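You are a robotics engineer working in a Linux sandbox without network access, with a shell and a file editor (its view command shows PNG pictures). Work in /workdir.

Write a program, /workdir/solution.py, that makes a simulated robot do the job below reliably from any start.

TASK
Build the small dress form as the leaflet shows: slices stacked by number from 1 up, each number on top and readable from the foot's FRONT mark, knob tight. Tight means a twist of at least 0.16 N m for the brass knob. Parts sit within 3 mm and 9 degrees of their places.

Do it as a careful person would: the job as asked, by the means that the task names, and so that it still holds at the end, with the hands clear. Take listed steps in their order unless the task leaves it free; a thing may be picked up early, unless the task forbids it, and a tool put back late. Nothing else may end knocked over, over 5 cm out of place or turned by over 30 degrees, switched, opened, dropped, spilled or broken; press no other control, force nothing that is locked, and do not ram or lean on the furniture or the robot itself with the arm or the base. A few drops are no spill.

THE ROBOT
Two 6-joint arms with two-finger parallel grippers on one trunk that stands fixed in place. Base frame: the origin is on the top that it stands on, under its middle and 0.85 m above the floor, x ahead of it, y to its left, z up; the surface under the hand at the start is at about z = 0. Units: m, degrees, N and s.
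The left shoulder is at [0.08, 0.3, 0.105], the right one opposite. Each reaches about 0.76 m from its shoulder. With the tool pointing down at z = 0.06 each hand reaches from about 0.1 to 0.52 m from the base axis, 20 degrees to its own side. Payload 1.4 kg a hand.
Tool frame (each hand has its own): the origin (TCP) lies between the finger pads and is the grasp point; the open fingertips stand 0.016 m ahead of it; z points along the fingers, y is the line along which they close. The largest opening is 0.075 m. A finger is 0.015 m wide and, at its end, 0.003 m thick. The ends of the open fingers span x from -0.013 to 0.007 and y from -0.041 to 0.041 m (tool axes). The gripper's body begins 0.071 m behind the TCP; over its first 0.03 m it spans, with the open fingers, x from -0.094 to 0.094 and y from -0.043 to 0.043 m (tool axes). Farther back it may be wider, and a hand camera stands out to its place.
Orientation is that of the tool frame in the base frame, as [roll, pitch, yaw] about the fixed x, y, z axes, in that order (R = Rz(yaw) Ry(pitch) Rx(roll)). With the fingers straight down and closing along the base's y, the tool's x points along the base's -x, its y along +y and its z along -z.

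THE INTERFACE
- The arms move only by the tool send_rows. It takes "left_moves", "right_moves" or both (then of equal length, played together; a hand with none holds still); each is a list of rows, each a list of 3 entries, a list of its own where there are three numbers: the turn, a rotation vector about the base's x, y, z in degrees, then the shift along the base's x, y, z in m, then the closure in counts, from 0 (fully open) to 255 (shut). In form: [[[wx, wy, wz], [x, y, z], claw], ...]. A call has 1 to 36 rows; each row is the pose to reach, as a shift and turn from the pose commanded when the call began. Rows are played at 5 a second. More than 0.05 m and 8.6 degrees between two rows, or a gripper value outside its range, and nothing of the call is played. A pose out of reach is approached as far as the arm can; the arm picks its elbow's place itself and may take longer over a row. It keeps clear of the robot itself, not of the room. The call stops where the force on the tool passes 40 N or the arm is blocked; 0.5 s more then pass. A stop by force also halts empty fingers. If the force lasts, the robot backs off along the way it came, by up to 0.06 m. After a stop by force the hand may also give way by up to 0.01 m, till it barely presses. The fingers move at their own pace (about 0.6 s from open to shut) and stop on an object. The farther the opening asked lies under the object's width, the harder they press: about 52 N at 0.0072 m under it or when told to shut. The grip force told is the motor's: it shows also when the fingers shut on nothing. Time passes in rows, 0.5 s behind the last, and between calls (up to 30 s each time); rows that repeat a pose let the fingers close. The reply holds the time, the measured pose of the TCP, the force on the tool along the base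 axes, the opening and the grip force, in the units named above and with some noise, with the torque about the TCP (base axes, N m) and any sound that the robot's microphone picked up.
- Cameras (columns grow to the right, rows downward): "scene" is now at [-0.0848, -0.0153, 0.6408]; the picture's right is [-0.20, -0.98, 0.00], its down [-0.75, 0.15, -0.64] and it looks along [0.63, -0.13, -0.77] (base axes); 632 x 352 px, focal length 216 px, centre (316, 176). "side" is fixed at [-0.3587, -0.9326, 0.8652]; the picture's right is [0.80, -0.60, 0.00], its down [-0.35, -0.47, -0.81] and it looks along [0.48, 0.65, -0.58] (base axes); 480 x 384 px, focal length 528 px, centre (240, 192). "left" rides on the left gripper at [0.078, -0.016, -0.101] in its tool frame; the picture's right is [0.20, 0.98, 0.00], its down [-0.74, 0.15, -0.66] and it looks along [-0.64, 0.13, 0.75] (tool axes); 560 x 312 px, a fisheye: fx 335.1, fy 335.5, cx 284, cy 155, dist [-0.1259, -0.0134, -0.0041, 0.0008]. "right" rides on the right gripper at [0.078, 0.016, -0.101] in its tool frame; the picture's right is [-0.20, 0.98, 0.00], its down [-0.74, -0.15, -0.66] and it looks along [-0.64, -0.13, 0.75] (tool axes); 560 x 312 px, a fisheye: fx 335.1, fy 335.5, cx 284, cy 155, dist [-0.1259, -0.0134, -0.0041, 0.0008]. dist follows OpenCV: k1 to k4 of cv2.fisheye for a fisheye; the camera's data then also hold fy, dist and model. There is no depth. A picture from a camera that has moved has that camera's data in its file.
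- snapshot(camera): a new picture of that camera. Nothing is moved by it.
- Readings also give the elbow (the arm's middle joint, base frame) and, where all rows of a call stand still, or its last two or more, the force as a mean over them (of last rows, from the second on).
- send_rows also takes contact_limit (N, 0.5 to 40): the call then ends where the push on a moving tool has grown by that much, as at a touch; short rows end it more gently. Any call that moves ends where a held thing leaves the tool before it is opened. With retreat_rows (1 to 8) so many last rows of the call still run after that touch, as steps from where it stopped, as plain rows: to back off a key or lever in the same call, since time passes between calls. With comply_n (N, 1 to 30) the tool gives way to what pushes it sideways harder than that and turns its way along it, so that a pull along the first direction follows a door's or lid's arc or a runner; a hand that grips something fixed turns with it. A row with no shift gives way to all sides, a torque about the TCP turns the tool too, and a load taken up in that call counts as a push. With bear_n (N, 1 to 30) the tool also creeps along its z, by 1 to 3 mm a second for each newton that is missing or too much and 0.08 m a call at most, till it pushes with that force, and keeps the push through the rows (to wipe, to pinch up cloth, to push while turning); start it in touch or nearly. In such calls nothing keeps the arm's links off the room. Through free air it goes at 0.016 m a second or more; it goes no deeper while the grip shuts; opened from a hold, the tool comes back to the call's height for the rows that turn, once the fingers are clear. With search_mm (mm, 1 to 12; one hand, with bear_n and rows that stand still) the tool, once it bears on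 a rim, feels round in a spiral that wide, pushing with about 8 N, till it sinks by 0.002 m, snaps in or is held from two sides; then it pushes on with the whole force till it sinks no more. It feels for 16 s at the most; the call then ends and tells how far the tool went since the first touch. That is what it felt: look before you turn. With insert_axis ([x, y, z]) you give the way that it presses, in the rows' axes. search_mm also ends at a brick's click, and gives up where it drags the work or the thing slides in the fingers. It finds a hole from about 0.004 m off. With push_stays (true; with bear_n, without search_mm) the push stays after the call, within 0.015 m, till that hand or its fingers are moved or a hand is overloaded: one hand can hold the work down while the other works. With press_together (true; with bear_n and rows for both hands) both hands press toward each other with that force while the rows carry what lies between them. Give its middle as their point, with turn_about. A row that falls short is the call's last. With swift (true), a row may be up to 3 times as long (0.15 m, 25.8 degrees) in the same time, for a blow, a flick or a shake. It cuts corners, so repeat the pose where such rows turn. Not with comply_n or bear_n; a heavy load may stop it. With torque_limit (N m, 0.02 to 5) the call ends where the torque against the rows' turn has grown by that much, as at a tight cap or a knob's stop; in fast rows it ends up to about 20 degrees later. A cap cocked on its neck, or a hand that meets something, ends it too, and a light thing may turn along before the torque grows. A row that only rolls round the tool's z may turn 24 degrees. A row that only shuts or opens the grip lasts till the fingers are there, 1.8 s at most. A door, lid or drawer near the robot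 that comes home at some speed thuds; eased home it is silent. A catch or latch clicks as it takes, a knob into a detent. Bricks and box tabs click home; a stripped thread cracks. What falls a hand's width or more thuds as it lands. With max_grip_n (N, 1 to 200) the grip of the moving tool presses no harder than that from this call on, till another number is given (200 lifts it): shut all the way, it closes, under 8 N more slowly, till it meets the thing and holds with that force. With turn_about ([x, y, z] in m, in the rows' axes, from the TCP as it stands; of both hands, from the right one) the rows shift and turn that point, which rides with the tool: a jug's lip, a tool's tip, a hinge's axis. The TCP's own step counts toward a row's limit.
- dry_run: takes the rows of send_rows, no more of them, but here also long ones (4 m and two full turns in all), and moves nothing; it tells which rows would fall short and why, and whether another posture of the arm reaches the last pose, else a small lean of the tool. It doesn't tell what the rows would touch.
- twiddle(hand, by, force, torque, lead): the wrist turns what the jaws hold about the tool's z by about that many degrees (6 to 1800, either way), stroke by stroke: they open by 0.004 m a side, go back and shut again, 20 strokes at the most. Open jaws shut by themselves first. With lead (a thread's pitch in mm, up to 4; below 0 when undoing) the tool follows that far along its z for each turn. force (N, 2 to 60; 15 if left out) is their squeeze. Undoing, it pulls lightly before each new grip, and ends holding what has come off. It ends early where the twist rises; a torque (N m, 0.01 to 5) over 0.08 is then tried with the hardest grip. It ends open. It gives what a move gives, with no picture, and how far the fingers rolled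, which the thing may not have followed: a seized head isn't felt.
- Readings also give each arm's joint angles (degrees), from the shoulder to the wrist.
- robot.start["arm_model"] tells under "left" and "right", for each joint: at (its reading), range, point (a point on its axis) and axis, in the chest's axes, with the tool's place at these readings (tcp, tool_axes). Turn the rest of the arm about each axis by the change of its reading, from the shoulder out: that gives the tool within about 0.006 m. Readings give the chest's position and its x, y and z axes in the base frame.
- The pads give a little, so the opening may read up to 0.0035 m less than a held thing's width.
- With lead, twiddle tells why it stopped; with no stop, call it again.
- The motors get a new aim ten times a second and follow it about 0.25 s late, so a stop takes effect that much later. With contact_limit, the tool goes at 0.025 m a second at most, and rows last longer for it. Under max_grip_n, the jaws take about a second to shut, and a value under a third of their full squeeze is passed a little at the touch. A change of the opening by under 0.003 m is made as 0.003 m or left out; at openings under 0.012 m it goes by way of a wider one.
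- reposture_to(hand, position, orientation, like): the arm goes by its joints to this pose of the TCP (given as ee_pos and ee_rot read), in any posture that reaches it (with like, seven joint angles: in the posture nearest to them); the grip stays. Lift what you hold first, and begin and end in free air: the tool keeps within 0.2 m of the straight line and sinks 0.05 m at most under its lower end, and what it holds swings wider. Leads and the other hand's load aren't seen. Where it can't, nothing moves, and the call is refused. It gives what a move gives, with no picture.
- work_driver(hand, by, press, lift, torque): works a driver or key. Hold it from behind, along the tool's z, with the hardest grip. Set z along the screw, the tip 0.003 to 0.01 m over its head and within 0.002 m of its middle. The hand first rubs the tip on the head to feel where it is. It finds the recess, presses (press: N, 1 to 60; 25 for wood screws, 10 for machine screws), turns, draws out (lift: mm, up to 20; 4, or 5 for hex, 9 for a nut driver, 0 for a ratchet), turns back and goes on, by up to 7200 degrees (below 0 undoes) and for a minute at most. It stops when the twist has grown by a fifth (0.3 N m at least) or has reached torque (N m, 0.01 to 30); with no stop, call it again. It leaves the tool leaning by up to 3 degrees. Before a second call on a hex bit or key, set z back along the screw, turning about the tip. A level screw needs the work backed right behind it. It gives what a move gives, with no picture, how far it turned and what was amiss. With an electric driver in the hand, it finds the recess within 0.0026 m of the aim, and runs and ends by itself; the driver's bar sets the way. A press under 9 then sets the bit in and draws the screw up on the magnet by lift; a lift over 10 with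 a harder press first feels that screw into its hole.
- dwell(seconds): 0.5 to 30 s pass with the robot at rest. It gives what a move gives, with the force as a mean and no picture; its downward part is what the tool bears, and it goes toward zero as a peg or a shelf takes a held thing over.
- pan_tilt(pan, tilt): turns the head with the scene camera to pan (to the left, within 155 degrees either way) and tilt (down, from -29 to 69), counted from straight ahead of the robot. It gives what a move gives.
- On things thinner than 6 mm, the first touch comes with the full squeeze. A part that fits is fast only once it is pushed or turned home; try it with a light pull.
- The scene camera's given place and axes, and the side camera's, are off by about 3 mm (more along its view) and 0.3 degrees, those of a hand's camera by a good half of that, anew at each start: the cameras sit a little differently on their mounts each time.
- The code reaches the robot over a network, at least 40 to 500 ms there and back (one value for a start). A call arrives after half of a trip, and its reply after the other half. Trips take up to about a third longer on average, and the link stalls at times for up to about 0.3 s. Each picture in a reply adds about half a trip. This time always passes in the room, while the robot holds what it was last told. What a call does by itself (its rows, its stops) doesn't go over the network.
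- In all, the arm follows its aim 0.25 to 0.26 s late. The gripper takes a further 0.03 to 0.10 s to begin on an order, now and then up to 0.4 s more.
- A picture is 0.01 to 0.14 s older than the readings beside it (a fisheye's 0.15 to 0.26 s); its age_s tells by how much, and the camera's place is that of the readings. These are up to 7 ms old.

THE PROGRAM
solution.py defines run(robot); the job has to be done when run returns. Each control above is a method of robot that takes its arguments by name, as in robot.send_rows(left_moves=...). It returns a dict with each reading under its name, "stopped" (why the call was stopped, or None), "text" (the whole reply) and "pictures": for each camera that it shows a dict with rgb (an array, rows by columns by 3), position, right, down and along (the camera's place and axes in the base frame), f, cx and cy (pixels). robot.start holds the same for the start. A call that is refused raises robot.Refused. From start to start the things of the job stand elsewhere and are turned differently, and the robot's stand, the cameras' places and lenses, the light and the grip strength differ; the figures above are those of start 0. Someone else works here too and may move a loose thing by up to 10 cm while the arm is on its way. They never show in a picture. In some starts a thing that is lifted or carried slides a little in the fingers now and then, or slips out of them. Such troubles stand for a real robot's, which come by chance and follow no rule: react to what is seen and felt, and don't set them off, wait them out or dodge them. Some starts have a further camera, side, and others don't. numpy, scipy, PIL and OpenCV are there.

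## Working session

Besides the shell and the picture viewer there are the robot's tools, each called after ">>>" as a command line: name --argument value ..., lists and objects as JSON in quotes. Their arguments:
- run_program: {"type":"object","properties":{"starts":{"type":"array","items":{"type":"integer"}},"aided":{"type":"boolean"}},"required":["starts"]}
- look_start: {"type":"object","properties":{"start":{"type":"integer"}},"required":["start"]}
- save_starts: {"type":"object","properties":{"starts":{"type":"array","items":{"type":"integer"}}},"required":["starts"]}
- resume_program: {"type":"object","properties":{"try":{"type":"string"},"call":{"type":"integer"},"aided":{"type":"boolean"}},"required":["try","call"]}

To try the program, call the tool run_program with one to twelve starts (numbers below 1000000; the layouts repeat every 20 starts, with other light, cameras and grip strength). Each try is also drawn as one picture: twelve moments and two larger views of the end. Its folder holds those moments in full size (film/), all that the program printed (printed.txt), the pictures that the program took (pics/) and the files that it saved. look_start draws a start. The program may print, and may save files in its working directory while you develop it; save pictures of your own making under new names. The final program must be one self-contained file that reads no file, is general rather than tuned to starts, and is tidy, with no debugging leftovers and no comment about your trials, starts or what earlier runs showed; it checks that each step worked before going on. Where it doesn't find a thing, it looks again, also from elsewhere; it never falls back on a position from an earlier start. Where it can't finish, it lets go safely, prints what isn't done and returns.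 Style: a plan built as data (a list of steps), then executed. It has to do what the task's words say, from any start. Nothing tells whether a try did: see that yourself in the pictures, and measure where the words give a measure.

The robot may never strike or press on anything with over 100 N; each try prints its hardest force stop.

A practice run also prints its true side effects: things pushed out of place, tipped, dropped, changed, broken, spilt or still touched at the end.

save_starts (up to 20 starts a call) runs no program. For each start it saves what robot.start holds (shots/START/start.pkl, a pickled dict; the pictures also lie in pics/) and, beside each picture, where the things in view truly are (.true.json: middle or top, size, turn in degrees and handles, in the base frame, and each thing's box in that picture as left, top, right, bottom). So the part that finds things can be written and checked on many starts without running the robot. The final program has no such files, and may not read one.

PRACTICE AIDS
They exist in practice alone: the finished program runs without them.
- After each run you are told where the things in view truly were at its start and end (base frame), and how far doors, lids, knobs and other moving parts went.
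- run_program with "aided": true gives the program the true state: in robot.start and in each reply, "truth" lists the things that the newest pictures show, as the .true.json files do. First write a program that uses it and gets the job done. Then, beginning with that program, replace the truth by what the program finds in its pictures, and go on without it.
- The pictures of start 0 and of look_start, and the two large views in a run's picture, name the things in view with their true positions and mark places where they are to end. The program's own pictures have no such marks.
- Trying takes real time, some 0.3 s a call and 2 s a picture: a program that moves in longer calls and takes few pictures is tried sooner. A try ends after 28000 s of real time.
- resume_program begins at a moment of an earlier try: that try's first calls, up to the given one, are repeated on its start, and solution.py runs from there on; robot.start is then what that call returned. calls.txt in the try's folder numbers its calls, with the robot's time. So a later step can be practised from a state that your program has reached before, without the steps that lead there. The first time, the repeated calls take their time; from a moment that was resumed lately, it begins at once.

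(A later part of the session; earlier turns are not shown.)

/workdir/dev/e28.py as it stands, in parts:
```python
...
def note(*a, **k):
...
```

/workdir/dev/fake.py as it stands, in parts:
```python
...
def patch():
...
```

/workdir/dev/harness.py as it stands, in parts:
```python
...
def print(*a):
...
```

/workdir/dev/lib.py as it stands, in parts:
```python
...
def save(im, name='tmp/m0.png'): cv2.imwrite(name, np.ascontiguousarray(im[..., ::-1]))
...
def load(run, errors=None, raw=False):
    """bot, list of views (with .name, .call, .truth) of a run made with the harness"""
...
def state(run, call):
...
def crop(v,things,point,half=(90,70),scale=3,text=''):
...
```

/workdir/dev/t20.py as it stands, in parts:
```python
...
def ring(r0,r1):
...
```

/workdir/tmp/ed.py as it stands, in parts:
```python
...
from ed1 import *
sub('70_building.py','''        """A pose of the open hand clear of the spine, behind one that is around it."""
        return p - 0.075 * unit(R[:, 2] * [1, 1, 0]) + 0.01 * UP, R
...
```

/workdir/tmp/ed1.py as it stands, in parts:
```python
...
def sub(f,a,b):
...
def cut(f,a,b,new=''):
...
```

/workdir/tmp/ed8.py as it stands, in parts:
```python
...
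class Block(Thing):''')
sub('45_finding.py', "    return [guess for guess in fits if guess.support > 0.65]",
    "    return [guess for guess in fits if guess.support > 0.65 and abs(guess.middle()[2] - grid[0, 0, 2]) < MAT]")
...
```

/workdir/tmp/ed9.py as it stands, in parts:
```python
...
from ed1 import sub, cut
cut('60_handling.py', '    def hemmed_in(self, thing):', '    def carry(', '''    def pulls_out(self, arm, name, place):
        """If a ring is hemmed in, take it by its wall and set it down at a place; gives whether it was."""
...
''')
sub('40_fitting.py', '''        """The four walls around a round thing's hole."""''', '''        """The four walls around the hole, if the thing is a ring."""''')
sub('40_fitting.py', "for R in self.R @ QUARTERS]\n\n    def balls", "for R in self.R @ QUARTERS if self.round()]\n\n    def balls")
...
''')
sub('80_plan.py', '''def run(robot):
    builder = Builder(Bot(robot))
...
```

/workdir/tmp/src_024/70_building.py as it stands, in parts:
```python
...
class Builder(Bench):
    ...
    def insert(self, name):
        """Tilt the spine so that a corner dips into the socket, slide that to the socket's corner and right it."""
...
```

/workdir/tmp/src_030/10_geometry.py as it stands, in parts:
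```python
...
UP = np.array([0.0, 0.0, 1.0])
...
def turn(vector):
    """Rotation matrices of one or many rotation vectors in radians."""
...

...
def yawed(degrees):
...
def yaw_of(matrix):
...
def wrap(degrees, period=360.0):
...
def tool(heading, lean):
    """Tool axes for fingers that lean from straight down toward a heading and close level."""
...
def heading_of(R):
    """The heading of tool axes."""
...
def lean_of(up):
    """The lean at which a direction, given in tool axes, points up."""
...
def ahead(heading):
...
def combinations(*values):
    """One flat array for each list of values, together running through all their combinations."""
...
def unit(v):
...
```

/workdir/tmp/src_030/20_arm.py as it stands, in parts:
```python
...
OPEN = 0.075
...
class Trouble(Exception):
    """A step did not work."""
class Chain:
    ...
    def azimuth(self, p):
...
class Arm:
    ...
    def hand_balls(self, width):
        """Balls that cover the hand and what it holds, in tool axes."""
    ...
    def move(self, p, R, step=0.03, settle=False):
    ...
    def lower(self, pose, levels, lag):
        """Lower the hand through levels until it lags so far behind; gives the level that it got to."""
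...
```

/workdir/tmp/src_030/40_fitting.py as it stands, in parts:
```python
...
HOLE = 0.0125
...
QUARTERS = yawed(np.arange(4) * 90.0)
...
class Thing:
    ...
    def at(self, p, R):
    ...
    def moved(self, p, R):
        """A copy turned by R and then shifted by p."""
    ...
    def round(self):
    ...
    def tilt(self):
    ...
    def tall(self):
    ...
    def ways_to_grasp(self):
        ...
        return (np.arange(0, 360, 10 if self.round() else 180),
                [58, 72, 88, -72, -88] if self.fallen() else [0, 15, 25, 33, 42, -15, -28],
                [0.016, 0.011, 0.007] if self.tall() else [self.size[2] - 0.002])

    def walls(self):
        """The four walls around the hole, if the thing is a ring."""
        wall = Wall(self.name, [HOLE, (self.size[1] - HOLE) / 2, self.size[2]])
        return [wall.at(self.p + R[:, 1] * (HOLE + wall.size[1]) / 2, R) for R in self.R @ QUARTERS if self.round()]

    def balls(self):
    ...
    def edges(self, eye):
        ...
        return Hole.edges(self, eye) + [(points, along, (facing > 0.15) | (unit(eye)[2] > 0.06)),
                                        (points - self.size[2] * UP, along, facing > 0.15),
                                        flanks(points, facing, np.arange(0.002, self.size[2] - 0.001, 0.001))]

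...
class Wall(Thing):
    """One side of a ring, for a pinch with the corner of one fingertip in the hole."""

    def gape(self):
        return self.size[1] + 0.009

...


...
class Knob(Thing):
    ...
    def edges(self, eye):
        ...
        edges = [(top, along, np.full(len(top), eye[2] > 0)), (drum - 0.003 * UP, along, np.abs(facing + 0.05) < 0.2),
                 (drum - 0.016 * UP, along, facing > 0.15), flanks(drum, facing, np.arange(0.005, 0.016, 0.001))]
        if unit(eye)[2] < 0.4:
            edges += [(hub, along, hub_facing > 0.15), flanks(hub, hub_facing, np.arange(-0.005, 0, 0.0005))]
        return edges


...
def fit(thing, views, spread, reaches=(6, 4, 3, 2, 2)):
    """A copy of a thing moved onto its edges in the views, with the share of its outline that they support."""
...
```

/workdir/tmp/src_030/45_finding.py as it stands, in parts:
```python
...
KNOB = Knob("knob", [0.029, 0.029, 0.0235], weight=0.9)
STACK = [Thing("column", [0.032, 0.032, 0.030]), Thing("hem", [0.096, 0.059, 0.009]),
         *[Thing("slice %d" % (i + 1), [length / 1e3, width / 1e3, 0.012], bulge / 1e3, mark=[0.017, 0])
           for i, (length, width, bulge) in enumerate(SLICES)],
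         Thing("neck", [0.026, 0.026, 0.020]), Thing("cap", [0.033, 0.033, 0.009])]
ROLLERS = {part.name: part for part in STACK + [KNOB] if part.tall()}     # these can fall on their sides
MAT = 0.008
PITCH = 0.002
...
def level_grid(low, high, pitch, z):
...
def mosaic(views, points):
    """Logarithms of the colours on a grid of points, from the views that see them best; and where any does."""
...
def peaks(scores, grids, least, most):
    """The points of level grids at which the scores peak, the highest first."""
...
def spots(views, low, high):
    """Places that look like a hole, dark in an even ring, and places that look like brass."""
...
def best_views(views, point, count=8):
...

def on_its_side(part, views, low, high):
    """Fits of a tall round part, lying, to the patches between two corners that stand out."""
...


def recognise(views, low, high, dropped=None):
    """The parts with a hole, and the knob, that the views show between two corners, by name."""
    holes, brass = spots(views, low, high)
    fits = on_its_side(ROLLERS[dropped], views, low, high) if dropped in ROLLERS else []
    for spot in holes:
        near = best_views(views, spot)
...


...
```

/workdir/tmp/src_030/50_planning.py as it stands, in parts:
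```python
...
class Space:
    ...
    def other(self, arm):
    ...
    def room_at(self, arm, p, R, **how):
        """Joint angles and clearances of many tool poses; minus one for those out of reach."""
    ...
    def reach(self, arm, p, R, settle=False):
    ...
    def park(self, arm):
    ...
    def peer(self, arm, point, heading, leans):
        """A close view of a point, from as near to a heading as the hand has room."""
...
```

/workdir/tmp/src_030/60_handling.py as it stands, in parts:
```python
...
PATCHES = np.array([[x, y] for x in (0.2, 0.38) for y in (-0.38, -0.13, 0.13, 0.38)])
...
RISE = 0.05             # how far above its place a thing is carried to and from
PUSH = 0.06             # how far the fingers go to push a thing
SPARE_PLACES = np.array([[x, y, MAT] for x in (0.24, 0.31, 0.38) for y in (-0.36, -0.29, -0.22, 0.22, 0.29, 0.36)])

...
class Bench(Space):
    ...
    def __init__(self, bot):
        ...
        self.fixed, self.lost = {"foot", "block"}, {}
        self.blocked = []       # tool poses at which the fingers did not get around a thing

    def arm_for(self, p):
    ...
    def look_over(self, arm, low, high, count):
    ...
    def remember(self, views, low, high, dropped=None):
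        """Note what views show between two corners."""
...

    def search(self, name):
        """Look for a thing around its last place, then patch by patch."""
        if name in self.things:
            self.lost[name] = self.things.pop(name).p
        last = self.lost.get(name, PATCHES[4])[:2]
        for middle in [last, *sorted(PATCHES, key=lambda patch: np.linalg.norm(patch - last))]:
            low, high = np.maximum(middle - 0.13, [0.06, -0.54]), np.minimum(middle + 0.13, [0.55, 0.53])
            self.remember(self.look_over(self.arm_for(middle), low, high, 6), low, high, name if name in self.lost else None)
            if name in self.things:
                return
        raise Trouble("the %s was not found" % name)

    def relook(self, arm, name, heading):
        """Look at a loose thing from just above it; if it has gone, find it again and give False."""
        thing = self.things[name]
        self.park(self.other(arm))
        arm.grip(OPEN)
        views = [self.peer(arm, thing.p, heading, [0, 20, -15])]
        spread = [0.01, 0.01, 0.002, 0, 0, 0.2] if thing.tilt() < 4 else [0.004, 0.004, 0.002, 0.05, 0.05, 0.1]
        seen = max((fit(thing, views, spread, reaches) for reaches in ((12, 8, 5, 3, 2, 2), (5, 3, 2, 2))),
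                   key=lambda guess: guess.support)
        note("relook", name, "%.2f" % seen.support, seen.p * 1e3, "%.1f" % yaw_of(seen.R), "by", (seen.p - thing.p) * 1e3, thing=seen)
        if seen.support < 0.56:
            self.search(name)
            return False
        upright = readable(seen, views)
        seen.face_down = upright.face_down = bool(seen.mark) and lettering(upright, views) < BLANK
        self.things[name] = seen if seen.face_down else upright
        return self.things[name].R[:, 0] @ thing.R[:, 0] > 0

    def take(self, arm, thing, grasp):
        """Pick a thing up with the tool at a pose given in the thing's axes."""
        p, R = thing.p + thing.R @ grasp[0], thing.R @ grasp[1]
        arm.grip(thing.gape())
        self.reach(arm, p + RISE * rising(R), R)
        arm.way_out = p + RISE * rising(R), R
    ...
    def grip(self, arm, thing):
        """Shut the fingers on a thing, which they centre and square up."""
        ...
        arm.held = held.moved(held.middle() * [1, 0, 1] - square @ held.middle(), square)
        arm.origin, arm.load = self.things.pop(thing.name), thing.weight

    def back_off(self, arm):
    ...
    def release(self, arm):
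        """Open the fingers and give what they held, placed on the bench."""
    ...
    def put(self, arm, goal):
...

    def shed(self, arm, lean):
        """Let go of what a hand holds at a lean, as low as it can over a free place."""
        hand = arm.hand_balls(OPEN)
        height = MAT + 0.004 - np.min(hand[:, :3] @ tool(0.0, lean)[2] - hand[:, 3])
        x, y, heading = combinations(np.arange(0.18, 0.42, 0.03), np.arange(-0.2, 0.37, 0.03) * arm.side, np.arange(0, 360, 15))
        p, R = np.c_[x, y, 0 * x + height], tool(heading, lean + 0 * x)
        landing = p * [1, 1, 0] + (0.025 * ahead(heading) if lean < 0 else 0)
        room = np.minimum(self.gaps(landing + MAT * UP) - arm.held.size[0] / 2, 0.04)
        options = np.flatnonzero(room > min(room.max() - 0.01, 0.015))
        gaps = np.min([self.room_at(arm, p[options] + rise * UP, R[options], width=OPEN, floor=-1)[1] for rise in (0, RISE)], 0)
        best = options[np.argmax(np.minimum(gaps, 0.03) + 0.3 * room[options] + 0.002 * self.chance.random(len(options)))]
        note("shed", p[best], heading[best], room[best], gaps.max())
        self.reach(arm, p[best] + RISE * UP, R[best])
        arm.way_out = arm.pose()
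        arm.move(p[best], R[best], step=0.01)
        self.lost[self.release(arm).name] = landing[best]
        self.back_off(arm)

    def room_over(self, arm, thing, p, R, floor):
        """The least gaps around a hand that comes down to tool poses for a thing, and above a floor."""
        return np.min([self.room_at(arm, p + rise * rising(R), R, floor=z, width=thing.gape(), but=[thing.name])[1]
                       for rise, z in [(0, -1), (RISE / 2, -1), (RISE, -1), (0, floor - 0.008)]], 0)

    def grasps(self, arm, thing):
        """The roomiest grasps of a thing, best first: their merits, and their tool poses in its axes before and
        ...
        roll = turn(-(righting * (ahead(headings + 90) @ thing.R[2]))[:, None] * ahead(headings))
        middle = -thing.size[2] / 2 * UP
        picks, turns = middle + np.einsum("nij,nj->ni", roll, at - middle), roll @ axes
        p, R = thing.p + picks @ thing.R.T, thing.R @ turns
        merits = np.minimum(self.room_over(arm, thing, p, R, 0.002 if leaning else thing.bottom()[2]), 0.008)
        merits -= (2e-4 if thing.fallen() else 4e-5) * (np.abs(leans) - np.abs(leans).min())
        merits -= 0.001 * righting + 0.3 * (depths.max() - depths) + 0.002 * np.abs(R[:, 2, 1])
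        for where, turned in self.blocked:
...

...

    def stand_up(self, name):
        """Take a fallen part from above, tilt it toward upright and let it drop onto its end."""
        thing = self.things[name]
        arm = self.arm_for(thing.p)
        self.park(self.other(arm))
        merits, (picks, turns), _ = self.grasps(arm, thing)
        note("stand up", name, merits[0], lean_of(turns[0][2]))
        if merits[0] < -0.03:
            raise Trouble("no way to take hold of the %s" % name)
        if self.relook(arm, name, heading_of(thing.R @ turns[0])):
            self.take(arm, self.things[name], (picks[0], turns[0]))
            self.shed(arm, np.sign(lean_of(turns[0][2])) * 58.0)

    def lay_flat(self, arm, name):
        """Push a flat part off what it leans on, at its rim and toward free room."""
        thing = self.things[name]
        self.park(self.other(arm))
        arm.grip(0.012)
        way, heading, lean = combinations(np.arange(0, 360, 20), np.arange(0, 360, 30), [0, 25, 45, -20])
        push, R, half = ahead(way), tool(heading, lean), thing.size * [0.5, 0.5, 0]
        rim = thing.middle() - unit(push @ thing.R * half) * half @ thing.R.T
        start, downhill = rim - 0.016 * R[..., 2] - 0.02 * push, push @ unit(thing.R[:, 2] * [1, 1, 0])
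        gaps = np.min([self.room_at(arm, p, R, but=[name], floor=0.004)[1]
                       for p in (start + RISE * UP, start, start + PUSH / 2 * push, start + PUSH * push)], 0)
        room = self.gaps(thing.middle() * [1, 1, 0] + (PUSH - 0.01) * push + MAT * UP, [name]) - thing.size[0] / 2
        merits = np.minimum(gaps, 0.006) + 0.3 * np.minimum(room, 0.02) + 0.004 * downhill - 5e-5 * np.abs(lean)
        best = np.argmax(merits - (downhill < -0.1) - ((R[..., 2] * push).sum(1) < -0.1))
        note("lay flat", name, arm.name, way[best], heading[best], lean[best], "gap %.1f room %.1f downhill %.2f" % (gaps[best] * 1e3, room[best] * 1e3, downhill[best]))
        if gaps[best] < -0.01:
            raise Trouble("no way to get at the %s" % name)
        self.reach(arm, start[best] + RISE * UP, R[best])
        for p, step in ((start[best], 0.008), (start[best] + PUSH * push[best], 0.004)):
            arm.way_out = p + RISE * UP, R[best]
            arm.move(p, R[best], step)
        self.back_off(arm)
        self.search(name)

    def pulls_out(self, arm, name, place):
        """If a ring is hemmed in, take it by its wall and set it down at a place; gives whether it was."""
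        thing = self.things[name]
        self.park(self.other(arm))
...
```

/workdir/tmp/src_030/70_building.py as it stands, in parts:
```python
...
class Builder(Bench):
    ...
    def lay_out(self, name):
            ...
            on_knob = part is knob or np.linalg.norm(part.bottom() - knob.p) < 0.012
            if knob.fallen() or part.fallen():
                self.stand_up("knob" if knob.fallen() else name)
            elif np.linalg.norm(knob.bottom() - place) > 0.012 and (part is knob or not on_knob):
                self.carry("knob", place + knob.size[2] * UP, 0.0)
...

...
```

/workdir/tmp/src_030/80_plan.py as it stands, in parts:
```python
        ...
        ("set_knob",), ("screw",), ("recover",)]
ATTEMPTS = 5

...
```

View /workdir/tmp/m0.png

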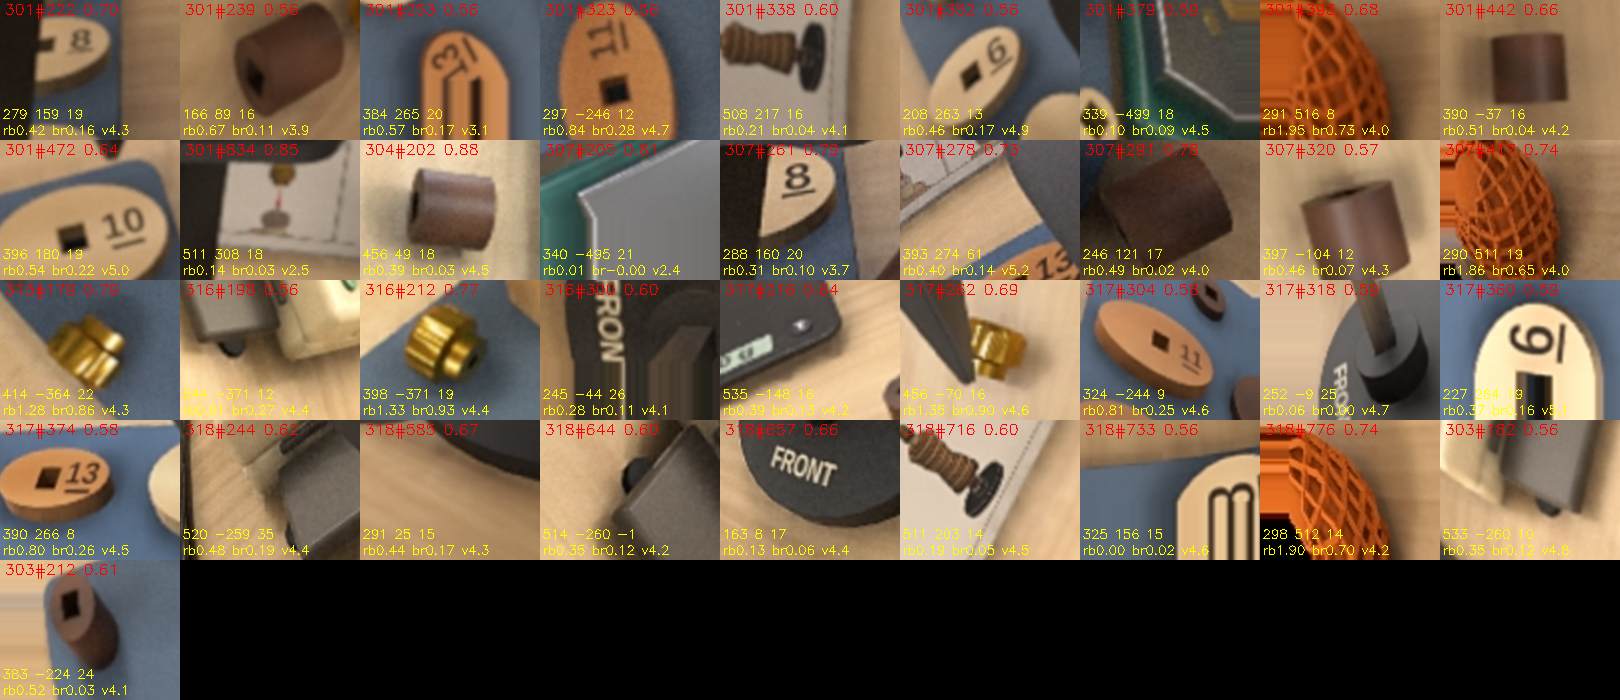

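```bash
cd /workdir; cat dev/ed1.py; cat > tmp/p31.py <<'E'
import sys; sys.path.insert(0,'dev')
from ed1 import *
f='40_fitting.py'
sub(f,'''                [58, 72, 88, -72, -88] if self.fallen() else [0, 15, 25, 33, 42, -15, -28],
                [0.016, 0.011, 0.007] if self.tall() else [self.size[2] - 0.002])

    def walls(self):
        """The four walls around the hole, if the thing is a ring."""
        wall = Wall(self.name, [HOLE, (self.size[1] - HOLE) / 2, self.size[2]])
        return [wall.at(self.p + R[:, 1] * (HOLE + wall.size[1]) / 2, R) for R in self.R @ QUARTERS if self.round()]
''','''                np.outer([1, -1], [48, 60, 72, 90, 110, 125, 140]) if self.fallen() else [0, 15, 25, 33, 42, -15, -28],
                [0.016, 0.011, 0.007] if self.tall() else [self.size[2] - 0.002])

    def upright_at(self, lean):
        """The lean at which a hand stands the thing upright, if it took it at a lean in the thing's axes."""
        return wrap(lean, 180)      # either end of a ring may be up

    def walls(self):
        return [Wall(self, quarter) for quarter in QUARTERS]
''')
sub(f,'''    """One side of a ring, for a pinch with the corner of one fingertip in the hole."""

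''','''    """What lies between a part's hole and its rim on one side, for a pinch with the corner of one fingertip in the hole."""

    def __init__(self, part, quarter):
        outer = np.abs(quarter[:, 1]) @ part.size / 2 + quarter[1, 1] * part.bulge
        super().__init__(part.name, [HOLE, outer - HOLE / 2, part.size[2]], outer / 2 + HOLE / 4)
        self.p, self.R, self.whole = part.p, part.R @ quarter, part.at(np.zeros(3), quarter.T)

    def balls(self):
        return self.whole.moved(self.p, self.R).balls()

''')
sub(f,'''    def walls(self):
        return []

''','''    def upright_at(self, lean):
        return lean

    def walls(self):
        return []

''')
sub(f,'''(drum - 0.016 * UP, along, facing > 0.15), flanks''','''(drum - 0.016 * UP, along, (facing > 0.15) | (unit(eye)[2] < -0.7)), flanks''')
sub(f,'''[(hub, along, hub_facing > 0.15), flanks''','''[(hub, along, (hub_facing > 0.15) | (unit(eye)[2] < -0.3)), flanks''')

f='45_finding.py'
sub(f,'''ROLLERS = {part.name: part for part in STACK + [KNOB] if part.tall()}     # these can fall on their sides
''','''LOOSE = {part.name: part for part in STACK + [KNOB]}
''')
cut(f,'def on_its_side','def recognise','''def standing_out(views, low, high, z):
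    """Places at a height whose colour stands out from that around them."""
    grid = level_grid(low, high, PITCH, z)
    colour, seen = mosaic(views, grid)
    contrast = np.linalg.norm(cv2.GaussianBlur(colour, None, 3) - cv2.GaussianBlur(colour, None, 8), axis=2)
    return peaks([seen * contrast], [grid], 0.05, 60)


def tumbled(part, views, spot):
    """The best fit around a spot of a part that lies on its side or, if it is the knob, on its head."""
    ways = [*yawed(np.arange(0, 360, 30.0)) @ turn([np.pi / 2, 0, 0])] + [turn([np.pi, 0, 0])] * (part.name == "knob")
    spot, views = np.r_[spot[:2], MAT / 2 + part.size[1] / 2], best_views(views, spot, 5)
    fits = [fit(part.at(spot - R @ part.middle(), R), views, [0.01, 0.01, 0.004, 0.02, 0.02, 0.3], (10, 7, 5, 3, 2, 2)) for R in ways]
    return max(fits, key=lambda guess: guess.support - (abs(guess.middle()[2] - spot[2]) > MAT))


''')
sub(f,'''    holes, brass = spots(views, low, high)
    fits = on_its_side(ROLLERS[dropped], views, low, high) if dropped in ROLLERS else []
''','''    (holes, brass), fits = spots(views, low, high), []
''')

f='60_handling.py'
sub(f,'''PUSH = 0.06 ''','''LOW_LEANS = -40.0, 50.0     # between which the fingers reach down to the bench
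RIGHTS_ITSELF = 25.0    # degrees of tilt from which a tall part falls onto its end
PUSH = 0.06 ''')
sub(f,'''        self.blocked = []       # tool poses at which the fingers did not get around a thing''','''        self.blocked = []       # tool poses at which the fingers have not got around the next thing''')
cut(f,'    def search','    def relook','''    def search(self, name):
        """Look for a thing around its last place, then patch by patch."""
        if name in self.things:
            self.lost[name] = self.things.pop(name).p
        last, dropped = self.lost.get(name, PATCHES[4])[:2], name if name in self.lost else None
        for middle in [last, *sorted(PATCHES, key=lambda patch: np.linalg.norm(patch - last))]:
            low, high = np.maximum(middle - 0.13, [0.06, -0.54]), np.minimum(middle + 0.13, [0.55, 0.53])
            views = self.look_over(self.arm_for(middle), low, high, 6)
            self.remember(views, low, high, dropped)
            if dropped in LOOSE and (name not in self.things or self.things[name].support < 0.8):
                self.inspect(LOOSE[name], views, low, high)
            if name in self.things:
                return
        raise Trouble("the %s was not found" % name)

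    def inspect(self, part, views, low, high):
        """Look closely at the places where views suggest a lost part, which may lie any way up."""
        doubtful = [self.things.pop(part.name)] if part.name in self.things else []
        places = standing_out(views, low, high, MAT / 2 + part.size[1] / 2)
        guesses = [tumbled(part, views, place) for place in places[self.gaps(places * [1, 1, 0]) > 0.004][:16]]
        for guess in doubtful + sorted(guesses, key=lambda guess: -guess.support)[:2]:
            place = guess.middle()
            if guess.support > 0.5 and self.gaps(place * [1, 1, 0]) > -0.02:
                arm = self.arm_for(place)
                self.park(self.other(arm))
                close = [self.peer(arm, place, arm.true.azimuth(place) + swing, [0, 20, -15]) for swing in (-60, 0, 60)]
                upright = recognise(close, place[:2] - 0.05, place[:2] + 0.05, part.name).get(part.name)
                fallen = tumbled(part, close, place)
                note("inspect", part.name, place * 1e3, "%.2f" % guess.support, "upright %.2f" % (upright.support if upright else 0), "fallen %.2f" % fallen.support, "%.0f" % fallen.tilt(), thing=fallen)
                seen = upright if upright is not None and upright.support > fallen.support - 0.05 else fallen
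                if seen.support > 0.6:
                    self.things[part.name] = seen
                    return

''')
sub(f,'''        arm.origin, arm.load = self.things.pop(thing.name), thing.weight
''','''        arm.origin, arm.load, self.blocked = self.things.pop(thing.name), thing.weight, []
''')
cut(f,'    def shed','    def room_over','''    def shed(self, arm, lean):
        """Let go of what a hand holds at a lean, as low as it can over a free place. A thing that
        is left lying points its top at the arm, from where it is best stood up."""
        hand, low = arm.hand_balls(OPEN), LOW_LEANS[0] <= lean <= LOW_LEANS[1]
        height = MAT + 0.006 - np.min(hand[:, :3] @ tool(0.0, lean)[2] - hand[:, 3])
        x, y, heading = combinations(np.arange(0.18, 0.42, 0.03), EVEN * arm.side, np.arange(0, 360, 15))
        p, R = np.c_[x, y, 0 * x + height], tool(heading, lean + 0 * x)
        landing = (p + R @ arm.held.middle()) * [1, 1, 0]
        room = np.minimum(self.gaps(landing + MAT * UP) - arm.held.size[0] / 2, 0.04)
        options = np.flatnonzero(room > min(room.max() - 0.01, 0.015))
        gaps = np.min([self.room_at(arm, p[options] + rise * UP, R[options], width=OPEN, floor=-1)[1] for rise in (0, RISE)], 0)
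        outward = (R @ arm.held.R[:, 2] * ahead(arm.true.azimuth(p))).sum(1)
        merits = np.minimum(gaps, 0.02) + (0.3 * room - 0.01 * outward)[options] + 0.002 * self.chance.random(len(options))
        p, R, landing = (values[options[np.argmax(merits)]] for values in (p, R, landing))
        note("shed", p * 1e3, "heading %.0f lean %.0f" % (wrap(heading_of(R)), lean), merits.max(), gaps.max())
        self.reach(arm, p + RISE * UP, R)
        arm.way_out = arm.pose()
        arm.move(p, R, step=0.01, settle=True)
        if low:
            arm.lower(lambda level: (p + level * UP, R), np.arange(-0.006, -0.024, -0.004), 0.003)
        self.lost[self.release(arm).name] = landing
        self.back_off(arm)

''')
sub(f,'''SPARE_PLACES =''','''EVEN = np.r_[-0.12:0.13:0.03, 0.23:0.36:0.03]      # distances to the side that are not at a mat's edge
SPARE_PLACES =''')
sub(f,'''        middle = -thing.size[2] / 2 * UP
''','''        middle = np.array([0, thing.bulge, -thing.size[2] / 2])
''')
sub(f,'''        merits -= (2e-4 if thing.fallen() else 4e-5) * (np.abs(leans) - np.abs(leans).min())
''','''        upright = thing.upright_at(leans)
        merits -= 4e-5 * (np.abs(upright) - np.abs(upright).min()) + 2e-4 * np.minimum(np.abs(upright - np.clip(upright, *LOW_LEANS)), 35)
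''')
s=open('src/'+f).read(); i=s.index('    def stand_up')
s=s[:i]+'''    def stand_up(self, name):
        """Take a fallen part and set it on its end; if the hand cannot tilt it so far, lay it down at a handier place."""
        thing = self.things[name]
        arm = self.arm_for(thing.p)
        self.park(self.other(arm))
        merits, (picks, turns), _ = self.grasps(arm, thing)
        lean = lean_of(turns[0][2])
        note("stand up", name, "merit %.1f lean %.0f" % (merits[0] * 1e3, lean), thing.middle() * 1e3, thing.R[:, 2])
        if not thing.tall() or merits[0] < -0.015 or len(self.blocked) > 1:
            return self.nudge(name)
        if self.relook(arm, name, heading_of(thing.R @ turns[0])):
            self.take(arm, self.things[name], (picks[0], turns[0]))
            upright = thing.upright_at(lean)
            stands = abs(upright - np.clip(upright, *LOW_LEANS)) < RIGHTS_ITSELF
            self.shed(arm, np.clip(upright if stands else lean - 90 * np.sign(lean), *LOW_LEANS))

    def nudge(self, name):
        """Push a thing that cannot be taken toward free room: not uphill if it leans, and end on if it has fallen."""
        thing = self.things[name]
        arm = self.arm_for(thing.p)
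        self.park(self.other(arm))
        arm.grip(0.012)
        way, heading, lean = combinations(np.arange(0, 360, 20), np.arange(0, 360, 30), [0, 25, 42, -20])
        push, R = ahead(way), tool(heading, lean)
        own = push @ thing.R
        extent = np.linalg.norm(own[:, :2] * thing.size[:2], axis=1) / 2 + np.abs(own[:, 2]) * thing.size[2] / 2
        start = thing.middle() - (extent[:, None] + 0.015) * push - 0.016 * R[..., 2] + (0.007 * np.abs(R[:, 2:, 0]) - 0.002) * UP
        gaps = np.min([self.room_at(arm, p, R, but=[name], floor=-1)[1]
                       for p in (start + RISE * UP, start, start + PUSH / 2 * push, start + PUSH * push)], 0)
        room = self.gaps(thing.middle() * [1, 1, 0] + (PUSH - 0.01) * push + MAT * UP, [name]) - extent
        allowed = (np.abs(own[:, 2]) > 0.7 if thing.fallen() else own[:, 2] > -0.1) & ((R[..., 2] * push).sum(1) > -0.1)
        best = np.argmax(np.minimum(gaps, 0.006) + 0.3 * np.minimum(room, 0.03) + 0.002 * self.chance.random(len(way)) + allowed)
        note("nudge", name, arm.name, way[best], heading[best], lean[best], "gap %.1f room %.1f along %.2f" % (gaps[best] * 1e3, room[best] * 1e3, own[best, 2]))
        self.lost[name], self.blocked = self.things[name].p, []
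        if gaps[best] < -0.012:
            del self.things[name]
            raise Trouble("no way to get at the %s" % name)
        self.reach(arm, start[best] + RISE * UP, R[best])
        for p, step in ((start[best], 0.008), (start[best] + PUSH * push[best], 0.004)):
            arm.way_out = p + RISE * UP, R[best]
            arm.move(p, R[best], step)
        self.back_off(arm)
        self.search(name)

    def spare_places(self, thing):
        """Free places for a thing's top, the nearest first."""
        free = self.gaps(SPARE_PLACES, [thing.name]) - thing.size[0] / 2
        return sorted(SPARE_PLACES[free > min(0.01, free.max() - 1e-6)] + thing.size[2] * UP, key=lambda place: np.linalg.norm(place - thing.p))

    def pulls_out(self, arm, name):
        """If a part is hemmed in or leans steeply, take it by its wall and set it down at a free place; gives whether it was."""
        thing = self.things[name]
        self.park(self.other(arm))
        plain = self.grasps(arm, thing)[0][0]
        if not thing.round():
            plain -= 0.015 * (len(self.blocked) + (thing.tilt() > 20))
        if plain > (0.0025 if thing.round() else -0.006) or not thing.walls():
            return False
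        options = [self.transfer(arm, wall, self.spare_places(thing)[0], yaw_of(wall.R)) for wall in thing.walls()]
        side = np.argmax([merit for merit, _, _ in options])
        merit, grasp, goal = options[side]
        note("pull out", name, "plain %.1f" % (plain * 1e3), [float(round(o[0] * 1e3, 1)) for o in options], wrap(heading_of(thing.walls()[side].R @ grasp[1])))
        if merit < max(plain + 0.003, -0.012):
            return False
        if self.relook(arm, name, heading_of(thing.walls()[side].R @ grasp[1])):
            self.take(arm, self.things[name].walls()[side], grasp)
            self.put(arm, goal)
            self.search(name)
        return True

    def carry(self, name, p, yaw):
        """Move a thing to p with whichever arm suits, turning it toward yaw; from an awkward place, to a better one first."""
        thing, near = self.things[name], self.arm_for(self.things[name].p)
        if len(self.blocked) > 2:
            return self.nudge(name)
        if self.pulls_out(near, name):
            return
        options = []
        for arm, place, cost in [(near, p, 0), (self.other(near), p, 0), *[(near, place, 0.008) for place in self.spare_places(thing)[:4]]]:
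            self.park(self.other(arm))
            merit, grasp, goal = self.transfer(arm, thing, place, yaw)
            options.append((merit - cost, arm, grasp, goal))
            if merit > -0.012:
                break
        merit, arm, grasp, goal = max(options, key=lambda option: option[0])
        if merit < -0.03 or merit < -0.012 and self.blocked:
            return self.nudge(name)
        heading = heading_of(thing.R @ grasp[1])
        note("carry", name, arm.name, "merit %.1f" % (merit * 1e3), "heading %.0f" % wrap(heading), "lean %.0f" % -np.degrees(np.arcsin((self.things[name].R @ grasp[1])[2, 0])), "roll %.0f" % np.degrees(np.arcsin((self.things[name].R @ grasp[1])[2, 1])), "to yaw %.0f" % yaw_of(goal.R))
        if self.relook(arm, name, heading):
            self.take(arm, self.things[name], grasp)
            self.put(arm, goal)
'''
open('src/'+f,'w').write(s)

f='70_building.py'
sub(f,'''            if knob.fallen() or part.fallen():
                self.stand_up("knob" if knob.fallen() else name)
''','''            if part.fallen():
                self.stand_up(name)
            elif part.tilt() > 8 and not on_knob and np.linalg.norm(part.p - knob.p) < part.size[0] / 2 + 0.016:
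                self.carry(name, self.spare_places(part)[0], yaw_of(part.R))        # it leans on the knob and hides it
            elif knob.fallen():
                self.stand_up("knob")
''')
sub('80_plan.py','ATTEMPTS = 5','ATTEMPTS = 8')
E
python tmp/p31.py && cat src/*.py > tmp/all.py && python -m pyflakes tmp/all.py | grep -v "'note'"; grep -h "carry\|pull out" runs/029*/out.txt | awk '{for(i=1;i<=NF;i++) if($i=="merit" && $(i+1)<0) print}' | cut -c1-110 | sort -k2,3 | head -40
```

```text
import re
def sub(f,a,b):
    s=open('src/'+f).read(); assert s.count(a)==1,(f,a,s.count(a)); open('src/'+f,'w').write(s.replace(a,b))
def cut(f,a,b,new=''):
    s=open('src/'+f).read(); i=s.index(a); j=s.index(b,i); open('src/'+f,'w').write(s[:i]+new+s[j:])
#321 carry slice 2 right merit -4.7 heading -87 lean 32 roll -0 to yaw 135
#323 carry slice 2 right merit -1.0 heading 89 lean -15 roll 0 to yaw -147
#331 carry slice 2 right merit -3.8 heading 90 lean -14 roll 1 to yaw 180
#338 carry slice 2 left merit -1.0 heading -45 lean -0 roll 0 to yaw -135
#363 carry slice 2 right merit -5.3 heading -90 lean 33 roll -0 to yaw 61
#372 carry slice 2 right merit -1.0 heading 89 lean -15 roll -0 to yaw -147
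#794 carry slice 10 left merit -1.2 heading 2 lean 15 roll 0 to yaw -148
#925 carry slice 13 left merit -1.0 heading 0 lean 14 roll 1 to yaw -150
python3.13: No module named pyflakes
```

```bash
cd /workdir; grep -n "def inspect\|def nudge\|def spare_places\|def tumbled\|ATTEMPTS =" src/*.py; cat > dev/b4.py <<'E'
# wide-view proposals for lying things, from logged searches
from lib import *
import time
for s,c,name,st,true in ((301,239,'column',204,(166,89)),(301,442,'column',204,(390,-37)),(304,202,'column',184,(456,49)),(307,320,'column',None,(397,-104)),(313,179,'knob',163,(414,-364)),(316,212,'knob',None,(398,-371)),(317,262,'knob',None,(456,-70))):
    run='030_start%d'%s; b,V=load('runs/'+run)
    st=max(int(f[-8:-4]) for f in glob.glob('runs/%s/state*.pkl'%run) if int(f[-8:-4])<c); _,B=state(run,st); B.things.pop(name,None)
    vs=[v for v in V if v.call<=c][-6:]; m=np.array(true)/1e3; low,high=np.maximum(m-.10,[.06,-.54]),np.minimum(m+.16,[.55,.53]); t0=time.time()
    part=LOOSE[name]; places=standing_out(vs,low,high,MAT/2+part.size[1]/2); free=places[B.gaps(places*[1,1,0])>.004][:16]
    G=sorted([tumbled(part,vs,p) for p in free],key=lambda g:-g.support)
    print(s,c,name,true,len(places),len(free),[('%.2f'%g.support,np.round(g.middle()*1e3).astype(int).tolist(),round(g.tilt())) for g in G[:4]],'%.1fs'%(time.time()-t0))
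run='030_start303'; b,V=load('runs/'+run); 
for c in (783,796,995):
    st=max(int(f[-8:-4]) for f in glob.glob('runs/%s/state*.pkl'%run) if int(f[-8:-4])<c); _,B=state(run,st); B.things.pop('slice 6',None)
    vs=[v for v in V if v.call<=c][-6:]; part=LOOSE['slice 6']; low,high=[.06,-.1],[.3,.16]
    places=standing_out(vs,low,high,MAT/2+part.size[1]/2); free=places[B.gaps(places*[1,1,0])>.004][:16]
    G=sorted([tumbled(part,vs,p) for p in free],key=lambda g:-g.support)
    print(c,len(places),len(free),[('%.2f'%g.support,np.round(g.middle()*1e3).astype(int).tolist(),round(g.tilt())) for g in G[:4]])
E
python dev/b4.py
```

```text
src/45_finding.py:106:def tumbled(part, views, spot):
src/60_handling.py:99:    def inspect(self, part, views, low, high):
src/60_handling.py:268:    def nudge(self, name):
src/60_handling.py:296:    def spare_places(self, thing):
src/80_plan.py:7:ATTEMPTS = 8
301 239 column (166, 89) 57 16 [('0.50', [167, 92, 17], 89), ('0.48', [66, 212, 22], 86), ('0.37', [257, 191, 17], 88), ('0.33', [140, 62, 18], 90)] 3.0s
301 442 column (390, -37) 40 16 [('0.57', [390, -35, 17], 95), ('0.53', [536, -124, 24], 90), ('0.47', [512, 131, 27], 91), ('0.43', [499, 101, 48], 91)] 1.8s
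304 202 column (456, 49) 32 16 [('0.86', [456, 49, 19], 90), ('0.61', [398, 166, 13], 90), ('0.60', [368, 148, 18], 88), ('0.59', [399, 225, 18], 89)] 2.1s
307 320 column (397, -104) 38 16 [('0.55', [398, -102, 13], 96), ('0.48', [490, 49, 19], 90), ('0.46', [359, 1, 26], 90), ('0.44', [401, -95, 20], 88)] 2.4s
313 179 knob (414, -364) 49 16 [('0.75', [415, -364, 22], 85), ('0.55', [528, -473, 14], 94), ('0.48', [368, -209, 17], 91), ('0.44', [487, -272, 13], 83)] 3.4s
316 212 knob (398, -371) 56 16 [('0.74', [400, -372, 19], 87), ('0.57', [425, -220, 25], 90), ('0.55', [425, -234, 15], 90), ('0.46', [491, -274, 11], 87)] 2.9s
317 262 knob (456, -70) 33 16 [('0.68', [457, -70, 17], 89), ('0.50', [364, 77, 23], 91), ('0.46', [502, 85, 20], 90), ('0.43', [495, 55, 14], 88)] 3.1s
783 37 16 [('0.72', [300, 116, 25], 90), ('0.58', [275, 156, 25], 91), ('0.55', [234, 142, 18], 91), ('0.52', [305, 64, 26], 90)]
796 41 16 [('0.51', [205, -16, 17], 90), ('0.43', [179, 2, 22], 89), ('0.41', [106, -71, 24], 90), ('0.40', [166, 45, 25], 91)]
995 34 16 [('0.48', [202, -48, 22], 90), ('0.48', [62, 5, 29], 90), ('0.45', [166, 46, 23], 92), ('0.39', [61, -51, 31], 90)]
```

```bash
cd /workdir; cat > dev/b5.py <<'E'
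from lib import *
run='030_start303'; b,V=load('runs/'+run); part=LOOSE['slice 6']; ims=[]
for c in (783,796,995):
    vs=[v for v in V if v.call<=c][-6:]; true=np.array([.176,.033,.021]); near=best_views(vs,true,5)
    places=standing_out(vs,[.06,-.1],[.3,.16],.025); d=np.linalg.norm((places-true)[:,:2],axis=1); print(c,len(near),'nearest peaks',[(i,round(d[i]*1e3)) for i in np.argsort(d)[:3]])
    g=tumbled(part,vs,true); print('  from true spot %.2f'%g.support,g.middle()*1e3,g.R[:,2],[round(fit(g,[v],[.002]*3+[.02]*3,(3,2,2)).support,2) for v in near])
    ims+=[crop(v,[g],true,(60,45),2) for v in near]
for s,c,true in ((301,239,(166,89)),(301,442,(390,-37)),(307,320,(397,-104))):
    b,V=load('runs/030_start%d'%s); vs=[v for v in V if v.call<=c][-6:]; true=np.r_[true,18]/1e3; near=best_views(vs,true,5)
    g=tumbled(LOOSE['column'],vs,true); print(s,'%.2f'%g.support,[round(fit(g,[v],[.002]*3+[.02]*3,(3,2,2)).support,2) for v in near]); ims+=[crop(v,[g],true,(60,45),2) for v in near[:4]]
save(grid(ims,7))
E
python dev/b5.py
```

```text
783 5 nearest peaks [(np.int64(28), 20), (np.int64(14), 22), (np.int64(3), 37)]
  from true spot 0.67 [173.65  34.15  21.07] [ 0.88  0.48 -0.01] [np.float64(0.81), np.float64(0.86), np.float64(0.95), np.float64(1.0), np.float64(0.96)]
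796 5 nearest peaks [(np.int64(26), 13), (np.int64(14), 18), (np.int64(12), 25)]
  from true spot 0.85 [173.78  32.8   20.57] [-0.88 -0.47 -0.01] [np.float64(0.87), np.float64(1.0), np.float64(0.92), np.float64(0.94), np.float64(0.96)]
995 3 nearest peaks [(np.int64(6), 19), (np.int64(3), 24), (np.int64(18), 41)]
  from true spot 0.95 [173.91  32.76  20.08] [-0.88 -0.47  0.  ] [np.float64(0.9), np.float64(0.93), np.float64(1.0)]
301 0.84 [np.float64(0.9), np.float64(0.88), np.float64(0.87), np.float64(0.86)]
301 0.66 [np.float64(1.0), np.float64(0.9), np.float64(0.92), np.float64(0.91)]
307 0.65 [np.float64(0.89), np.float64(0.94), np.float64(0.97), np.float64(0.94)]
```

View /workdir/tmp/m0.png

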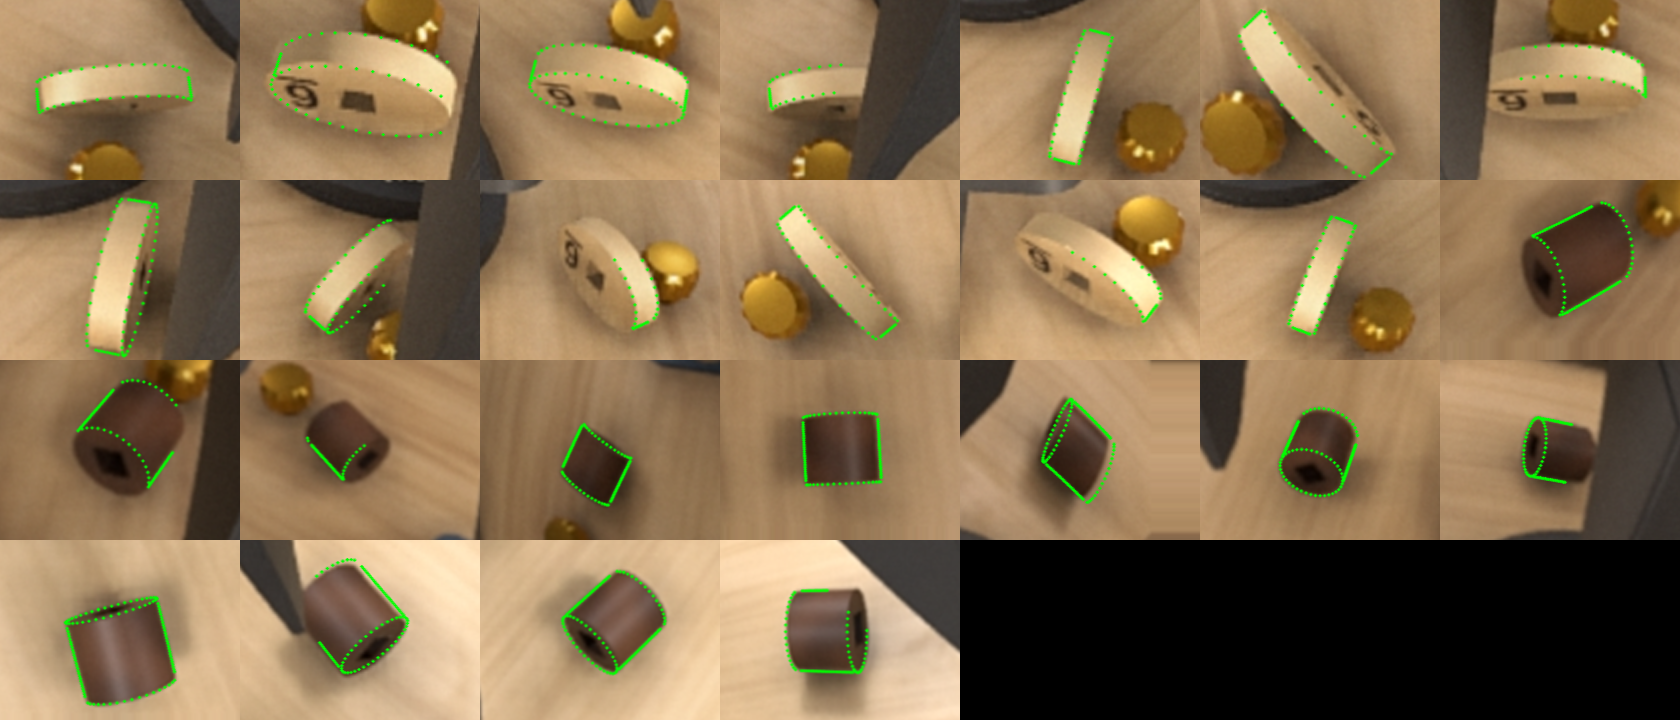

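```bash
cd /workdir; cat > tmp/p32.py <<'E'
import sys; sys.path.insert(0,'dev')
from ed1 import *
f='40_fitting.py'
sub(f,'''(points - self.size[2] * UP, along, facing > 0.15),
''','''(points - self.size[2] * UP, along, (facing > 0.15) | (unit(eye)[2] < -0.2)),
''')
f='45_finding.py'
cut(f,'def standing_out','def recognise','''def standing_out(views, low, high, z):
    """Places at a height, a finger's width apart, near which the colour is uneven."""
    grid = level_grid(low, high, PITCH, z)
    colour, seen = mosaic(views, grid)
    contrast = np.linalg.norm(cv2.GaussianBlur(colour, None, 2) - cv2.GaussianBlur(colour, None, 7), axis=2)
    return grid[::7, ::7][cv2.dilate(seen * contrast, np.ones((7, 7)))[::7, ::7] > 0.07]


def tumbled(part, views, spot):
    """The best fit around a spot of a part that lies on its side or, if it is the knob, on its head."""
    ways = [*yawed(np.arange(0, 180, 30.0)) @ turn([np.pi / 2, 0, 0])]
    if part.name == "knob":
        ways += [QUARTERS[2] @ R for R in ways] + [turn([np.pi, 0, 0])]
    spot, views = np.r_[spot[:2], MAT / 2 + part.size[1] / 2], best_views(views, spot, 3)
    fits = [fit(part.at(spot - R @ part.middle(), R), views, [0.01, 0.01, 0.003, 0.02, 0.02, 0.3], (11, 7, 4, 2)) for R in ways]
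    return judged(max(fits, key=lambda guess: guess.support), views)


def judged(thing, views):
    """A thing with the support that it has in one view at a time, where errors of calibration do not count."""
    supports = [fit(thing, [view], [0.0015] * 3 + [0.02] * 3, (3, 2)).support for view in views]
    thing.support = sum(supports) / max(len(views), 2)
    return thing


''')
f='60_handling.py'
cut(f,'    def inspect','    def relook','''    def inspect(self, part, views, low, high):
        """Look closely at the places where views suggest a lost part, which may lie any way up."""
        doubtful = [self.things.pop(part.name)] if part.name in self.things else []
        places = standing_out(views, low, high, MAT / 2 + part.size[1] / 2)
        guesses = [tumbled(part, views, place) for place in places[self.gaps(places * [1, 1, 0]) > 0.004]]
        likely = sorted((guess for guess in guesses if guess.support > 0.65), key=lambda guess: -guess.support)
        places = [guess.middle() for guess in doubtful + likely]
        for _ in range(3):
            if not places:
                return
            place, arm = places[0], self.arm_for(places[0])
            places = [other for other in places if np.linalg.norm(other - place) > 0.02]
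            self.park(self.other(arm))
            close = [self.peer(arm, place, arm.true.azimuth(place) + swing, [0, 20, -15]) for swing in (-60, 0, 60)]
            upright = recognise(close, place[:2] - 0.05, place[:2] + 0.05, part.name).get(part.name)
            fits = [judged(upright, close)] * (upright is not None) + [tumbled(part, close, place)]
            seen = max(fits, key=lambda guess: guess.support - 0.05 * guess.fallen())
            note("inspect", part.name, place * 1e3, ["%.2f tilt %.0f" % (g.support, g.tilt()) for g in fits], thing=seen)
            if seen.support > 0.65:
                self.things[part.name] = seen
                return

''')
sub(f,'''            fits = [judged(upright, close)] * (upright is not None) + [tumbled(part, close, place)]
''','''            fits = [tumbled(part, close, place)] + ([] if upright is None else [judged(upright, close)])
''')
E
python tmp/p32.py; cat > dev/b4.py <<'E'
# wide-view proposals for lying things, from logged searches
from lib import *
import time
for s,c,name,true in ((301,239,'column',(166,89)),(301,442,'column',(390,-37)),(304,202,'column',(456,49)),(307,320,'column',(397,-104)),(313,179,'knob',(414,-364)),(316,212,'knob',(398,-371)),(317,262,'knob',(456,-70)),(303,783,'slice 6',(174,33)),(303,796,'slice 6',(174,33)),(301,834,'knob',(400,380)),(318,776,'knob',(380,380)),(307,417,'column',(300,400)),(303,182,'knob',(392,-357)),(303,212,'knob',(392,-357))):
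    run='030_start%d'%s; b,V=load('runs/'+run)
    st=max(int(f[-8:-4]) for f in glob.glob('runs/%s/state*.pkl'%run) if int(f[-8:-4])<c); _,B=state(run,st); B.things.pop(name,None)
    vs=[v for v in V if v.call<=c][-6:]; m=np.array(true)/1e3; low,high=np.maximum(m-.10,[.06,-.54]),np.minimum(m+.16,[.55,.53]); t0=time.time()
    part=LOOSE[name]; places=standing_out(vs,low,high,MAT/2+part.size[1]/2); free=places[B.gaps(places*[1,1,0])>.004]
    G=sorted([tumbled(part,vs,p) for p in free],key=lambda g:-g.support); H=[]
    for g in G:
        if all(np.linalg.norm(g.middle()-h.middle())>.02 for h in H): H.append(g)
    print(s,c,name,true,len(places),len(free),[('%.2f'%g.support,np.round(g.middle()*1e3).astype(int).tolist(),round(g.tilt())) for g in H[:4]],'%.1fs'%(time.time()-t0))
E
python dev/b4.py
```

```text
301 239 column (166, 89) 304 228 [('0.91', [163, 81, 16], 92), ('0.55', [47, 38, -5], 90), ('0.55', [125, 170, 21], 90), ('0.53', [120, 224, 13], 89)] 11.9s
301 442 column (390, -37) 216 167 [('0.94', [391, -37, 16], 91), ('0.59', [517, 80, 25], 94), ('0.59', [486, -54, 49], 92), ('0.59', [538, -91, 12], 89)] 8.9s
304 202 column (456, 49) 185 149 [('0.94', [456, 49, 19], 89), ('0.69', [486, 250, 1], 90), ('0.64', [515, 162, 15], 96), ('0.62', [503, 168, 31], 90)] 7.9s
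307 320 column (397, -104) 256 206 [('0.93', [399, -96, 13], 92), ('0.66', [549, -134, 7], 90), ('0.61', [505, 25, 26], 90), ('0.61', [477, 23, 11], 89)] 11.5s
313 179 knob (414, -364) 303 218 [('0.87', [415, -364, 23], 86), ('0.56', [514, -378, 12], 92), ('0.52', [540, -481, 6], 88), ('0.52', [488, -260, 7], 91)] 27.8s
316 212 knob (398, -371) 316 198 [('0.87', [400, -372, 19], 87), ('0.60', [410, -389, 9], 90), ('0.59', [532, -372, 13], 85), ('0.57', [480, -370, 18], 89)] 25.2s
317 262 knob (456, -70) 143 124 [('0.90', [457, -70, 17], 88), ('0.64', [521, 90, 14], 90), ('0.58', [516, 13, 7], 86), ('0.54', [508, -8, 15], 89)] 15.3s
303 783 slice 6 (174, 33) 232 140 [('0.84', [174, 34, 21], 90), ('0.61', [322, 52, 28], 91), ('0.48', [205, 144, 31], 93), ('0.45', [183, 185, 32], 90)] 5.9s
303 796 slice 6 (174, 33) 243 153 [('0.93', [174, 32, 21], 89), ('0.55', [259, 149, 22], 96), ('0.50', [261, 114, 6], 83), ('0.47', [328, 155, 18], 92)] 7.0s
301 834 knob (400, 380) 217 166 [('0.65', [508, 356, 25], 89), ('0.61', [503, 310, 5], 90), ('0.59', [294, 504, 25], 91), ('0.58', [508, 285, 14], 179)] 22.0s
318 776 knob (380, 380) 234 172 [('0.74', [281, 512, 16], 87), ('0.58', [511, 280, 25], 89), ('0.56', [343, 432, 23], 98), ('0.56', [512, 306, 16], 88)] 19.5s
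307 417 column (300, 400) 238 141 [('0.63', [309, 495, 22], 86), ('0.55', [314, 454, 8], 85), ('0.54', [372, 438, 24], 94), ('0.51', [264, 388, 23], 90)] 7.6s
303 182 knob (392, -357) 327 208 [('0.66', [523, -380, -7], 88), ('0.58', [384, -190, 3], 90), ('0.55', [537, -374, 15], 91), ('0.55', [480, -312, 11], 91)] 27.8s
303 212 knob (392, -357) 319 210 [('0.66', [532, -370, 20], 88), ('0.57', [361, -317, 24], 88), ('0.55', [507, -373, 20], 86), ('0.54', [466, -288, 12], 90)] 27.3s
```

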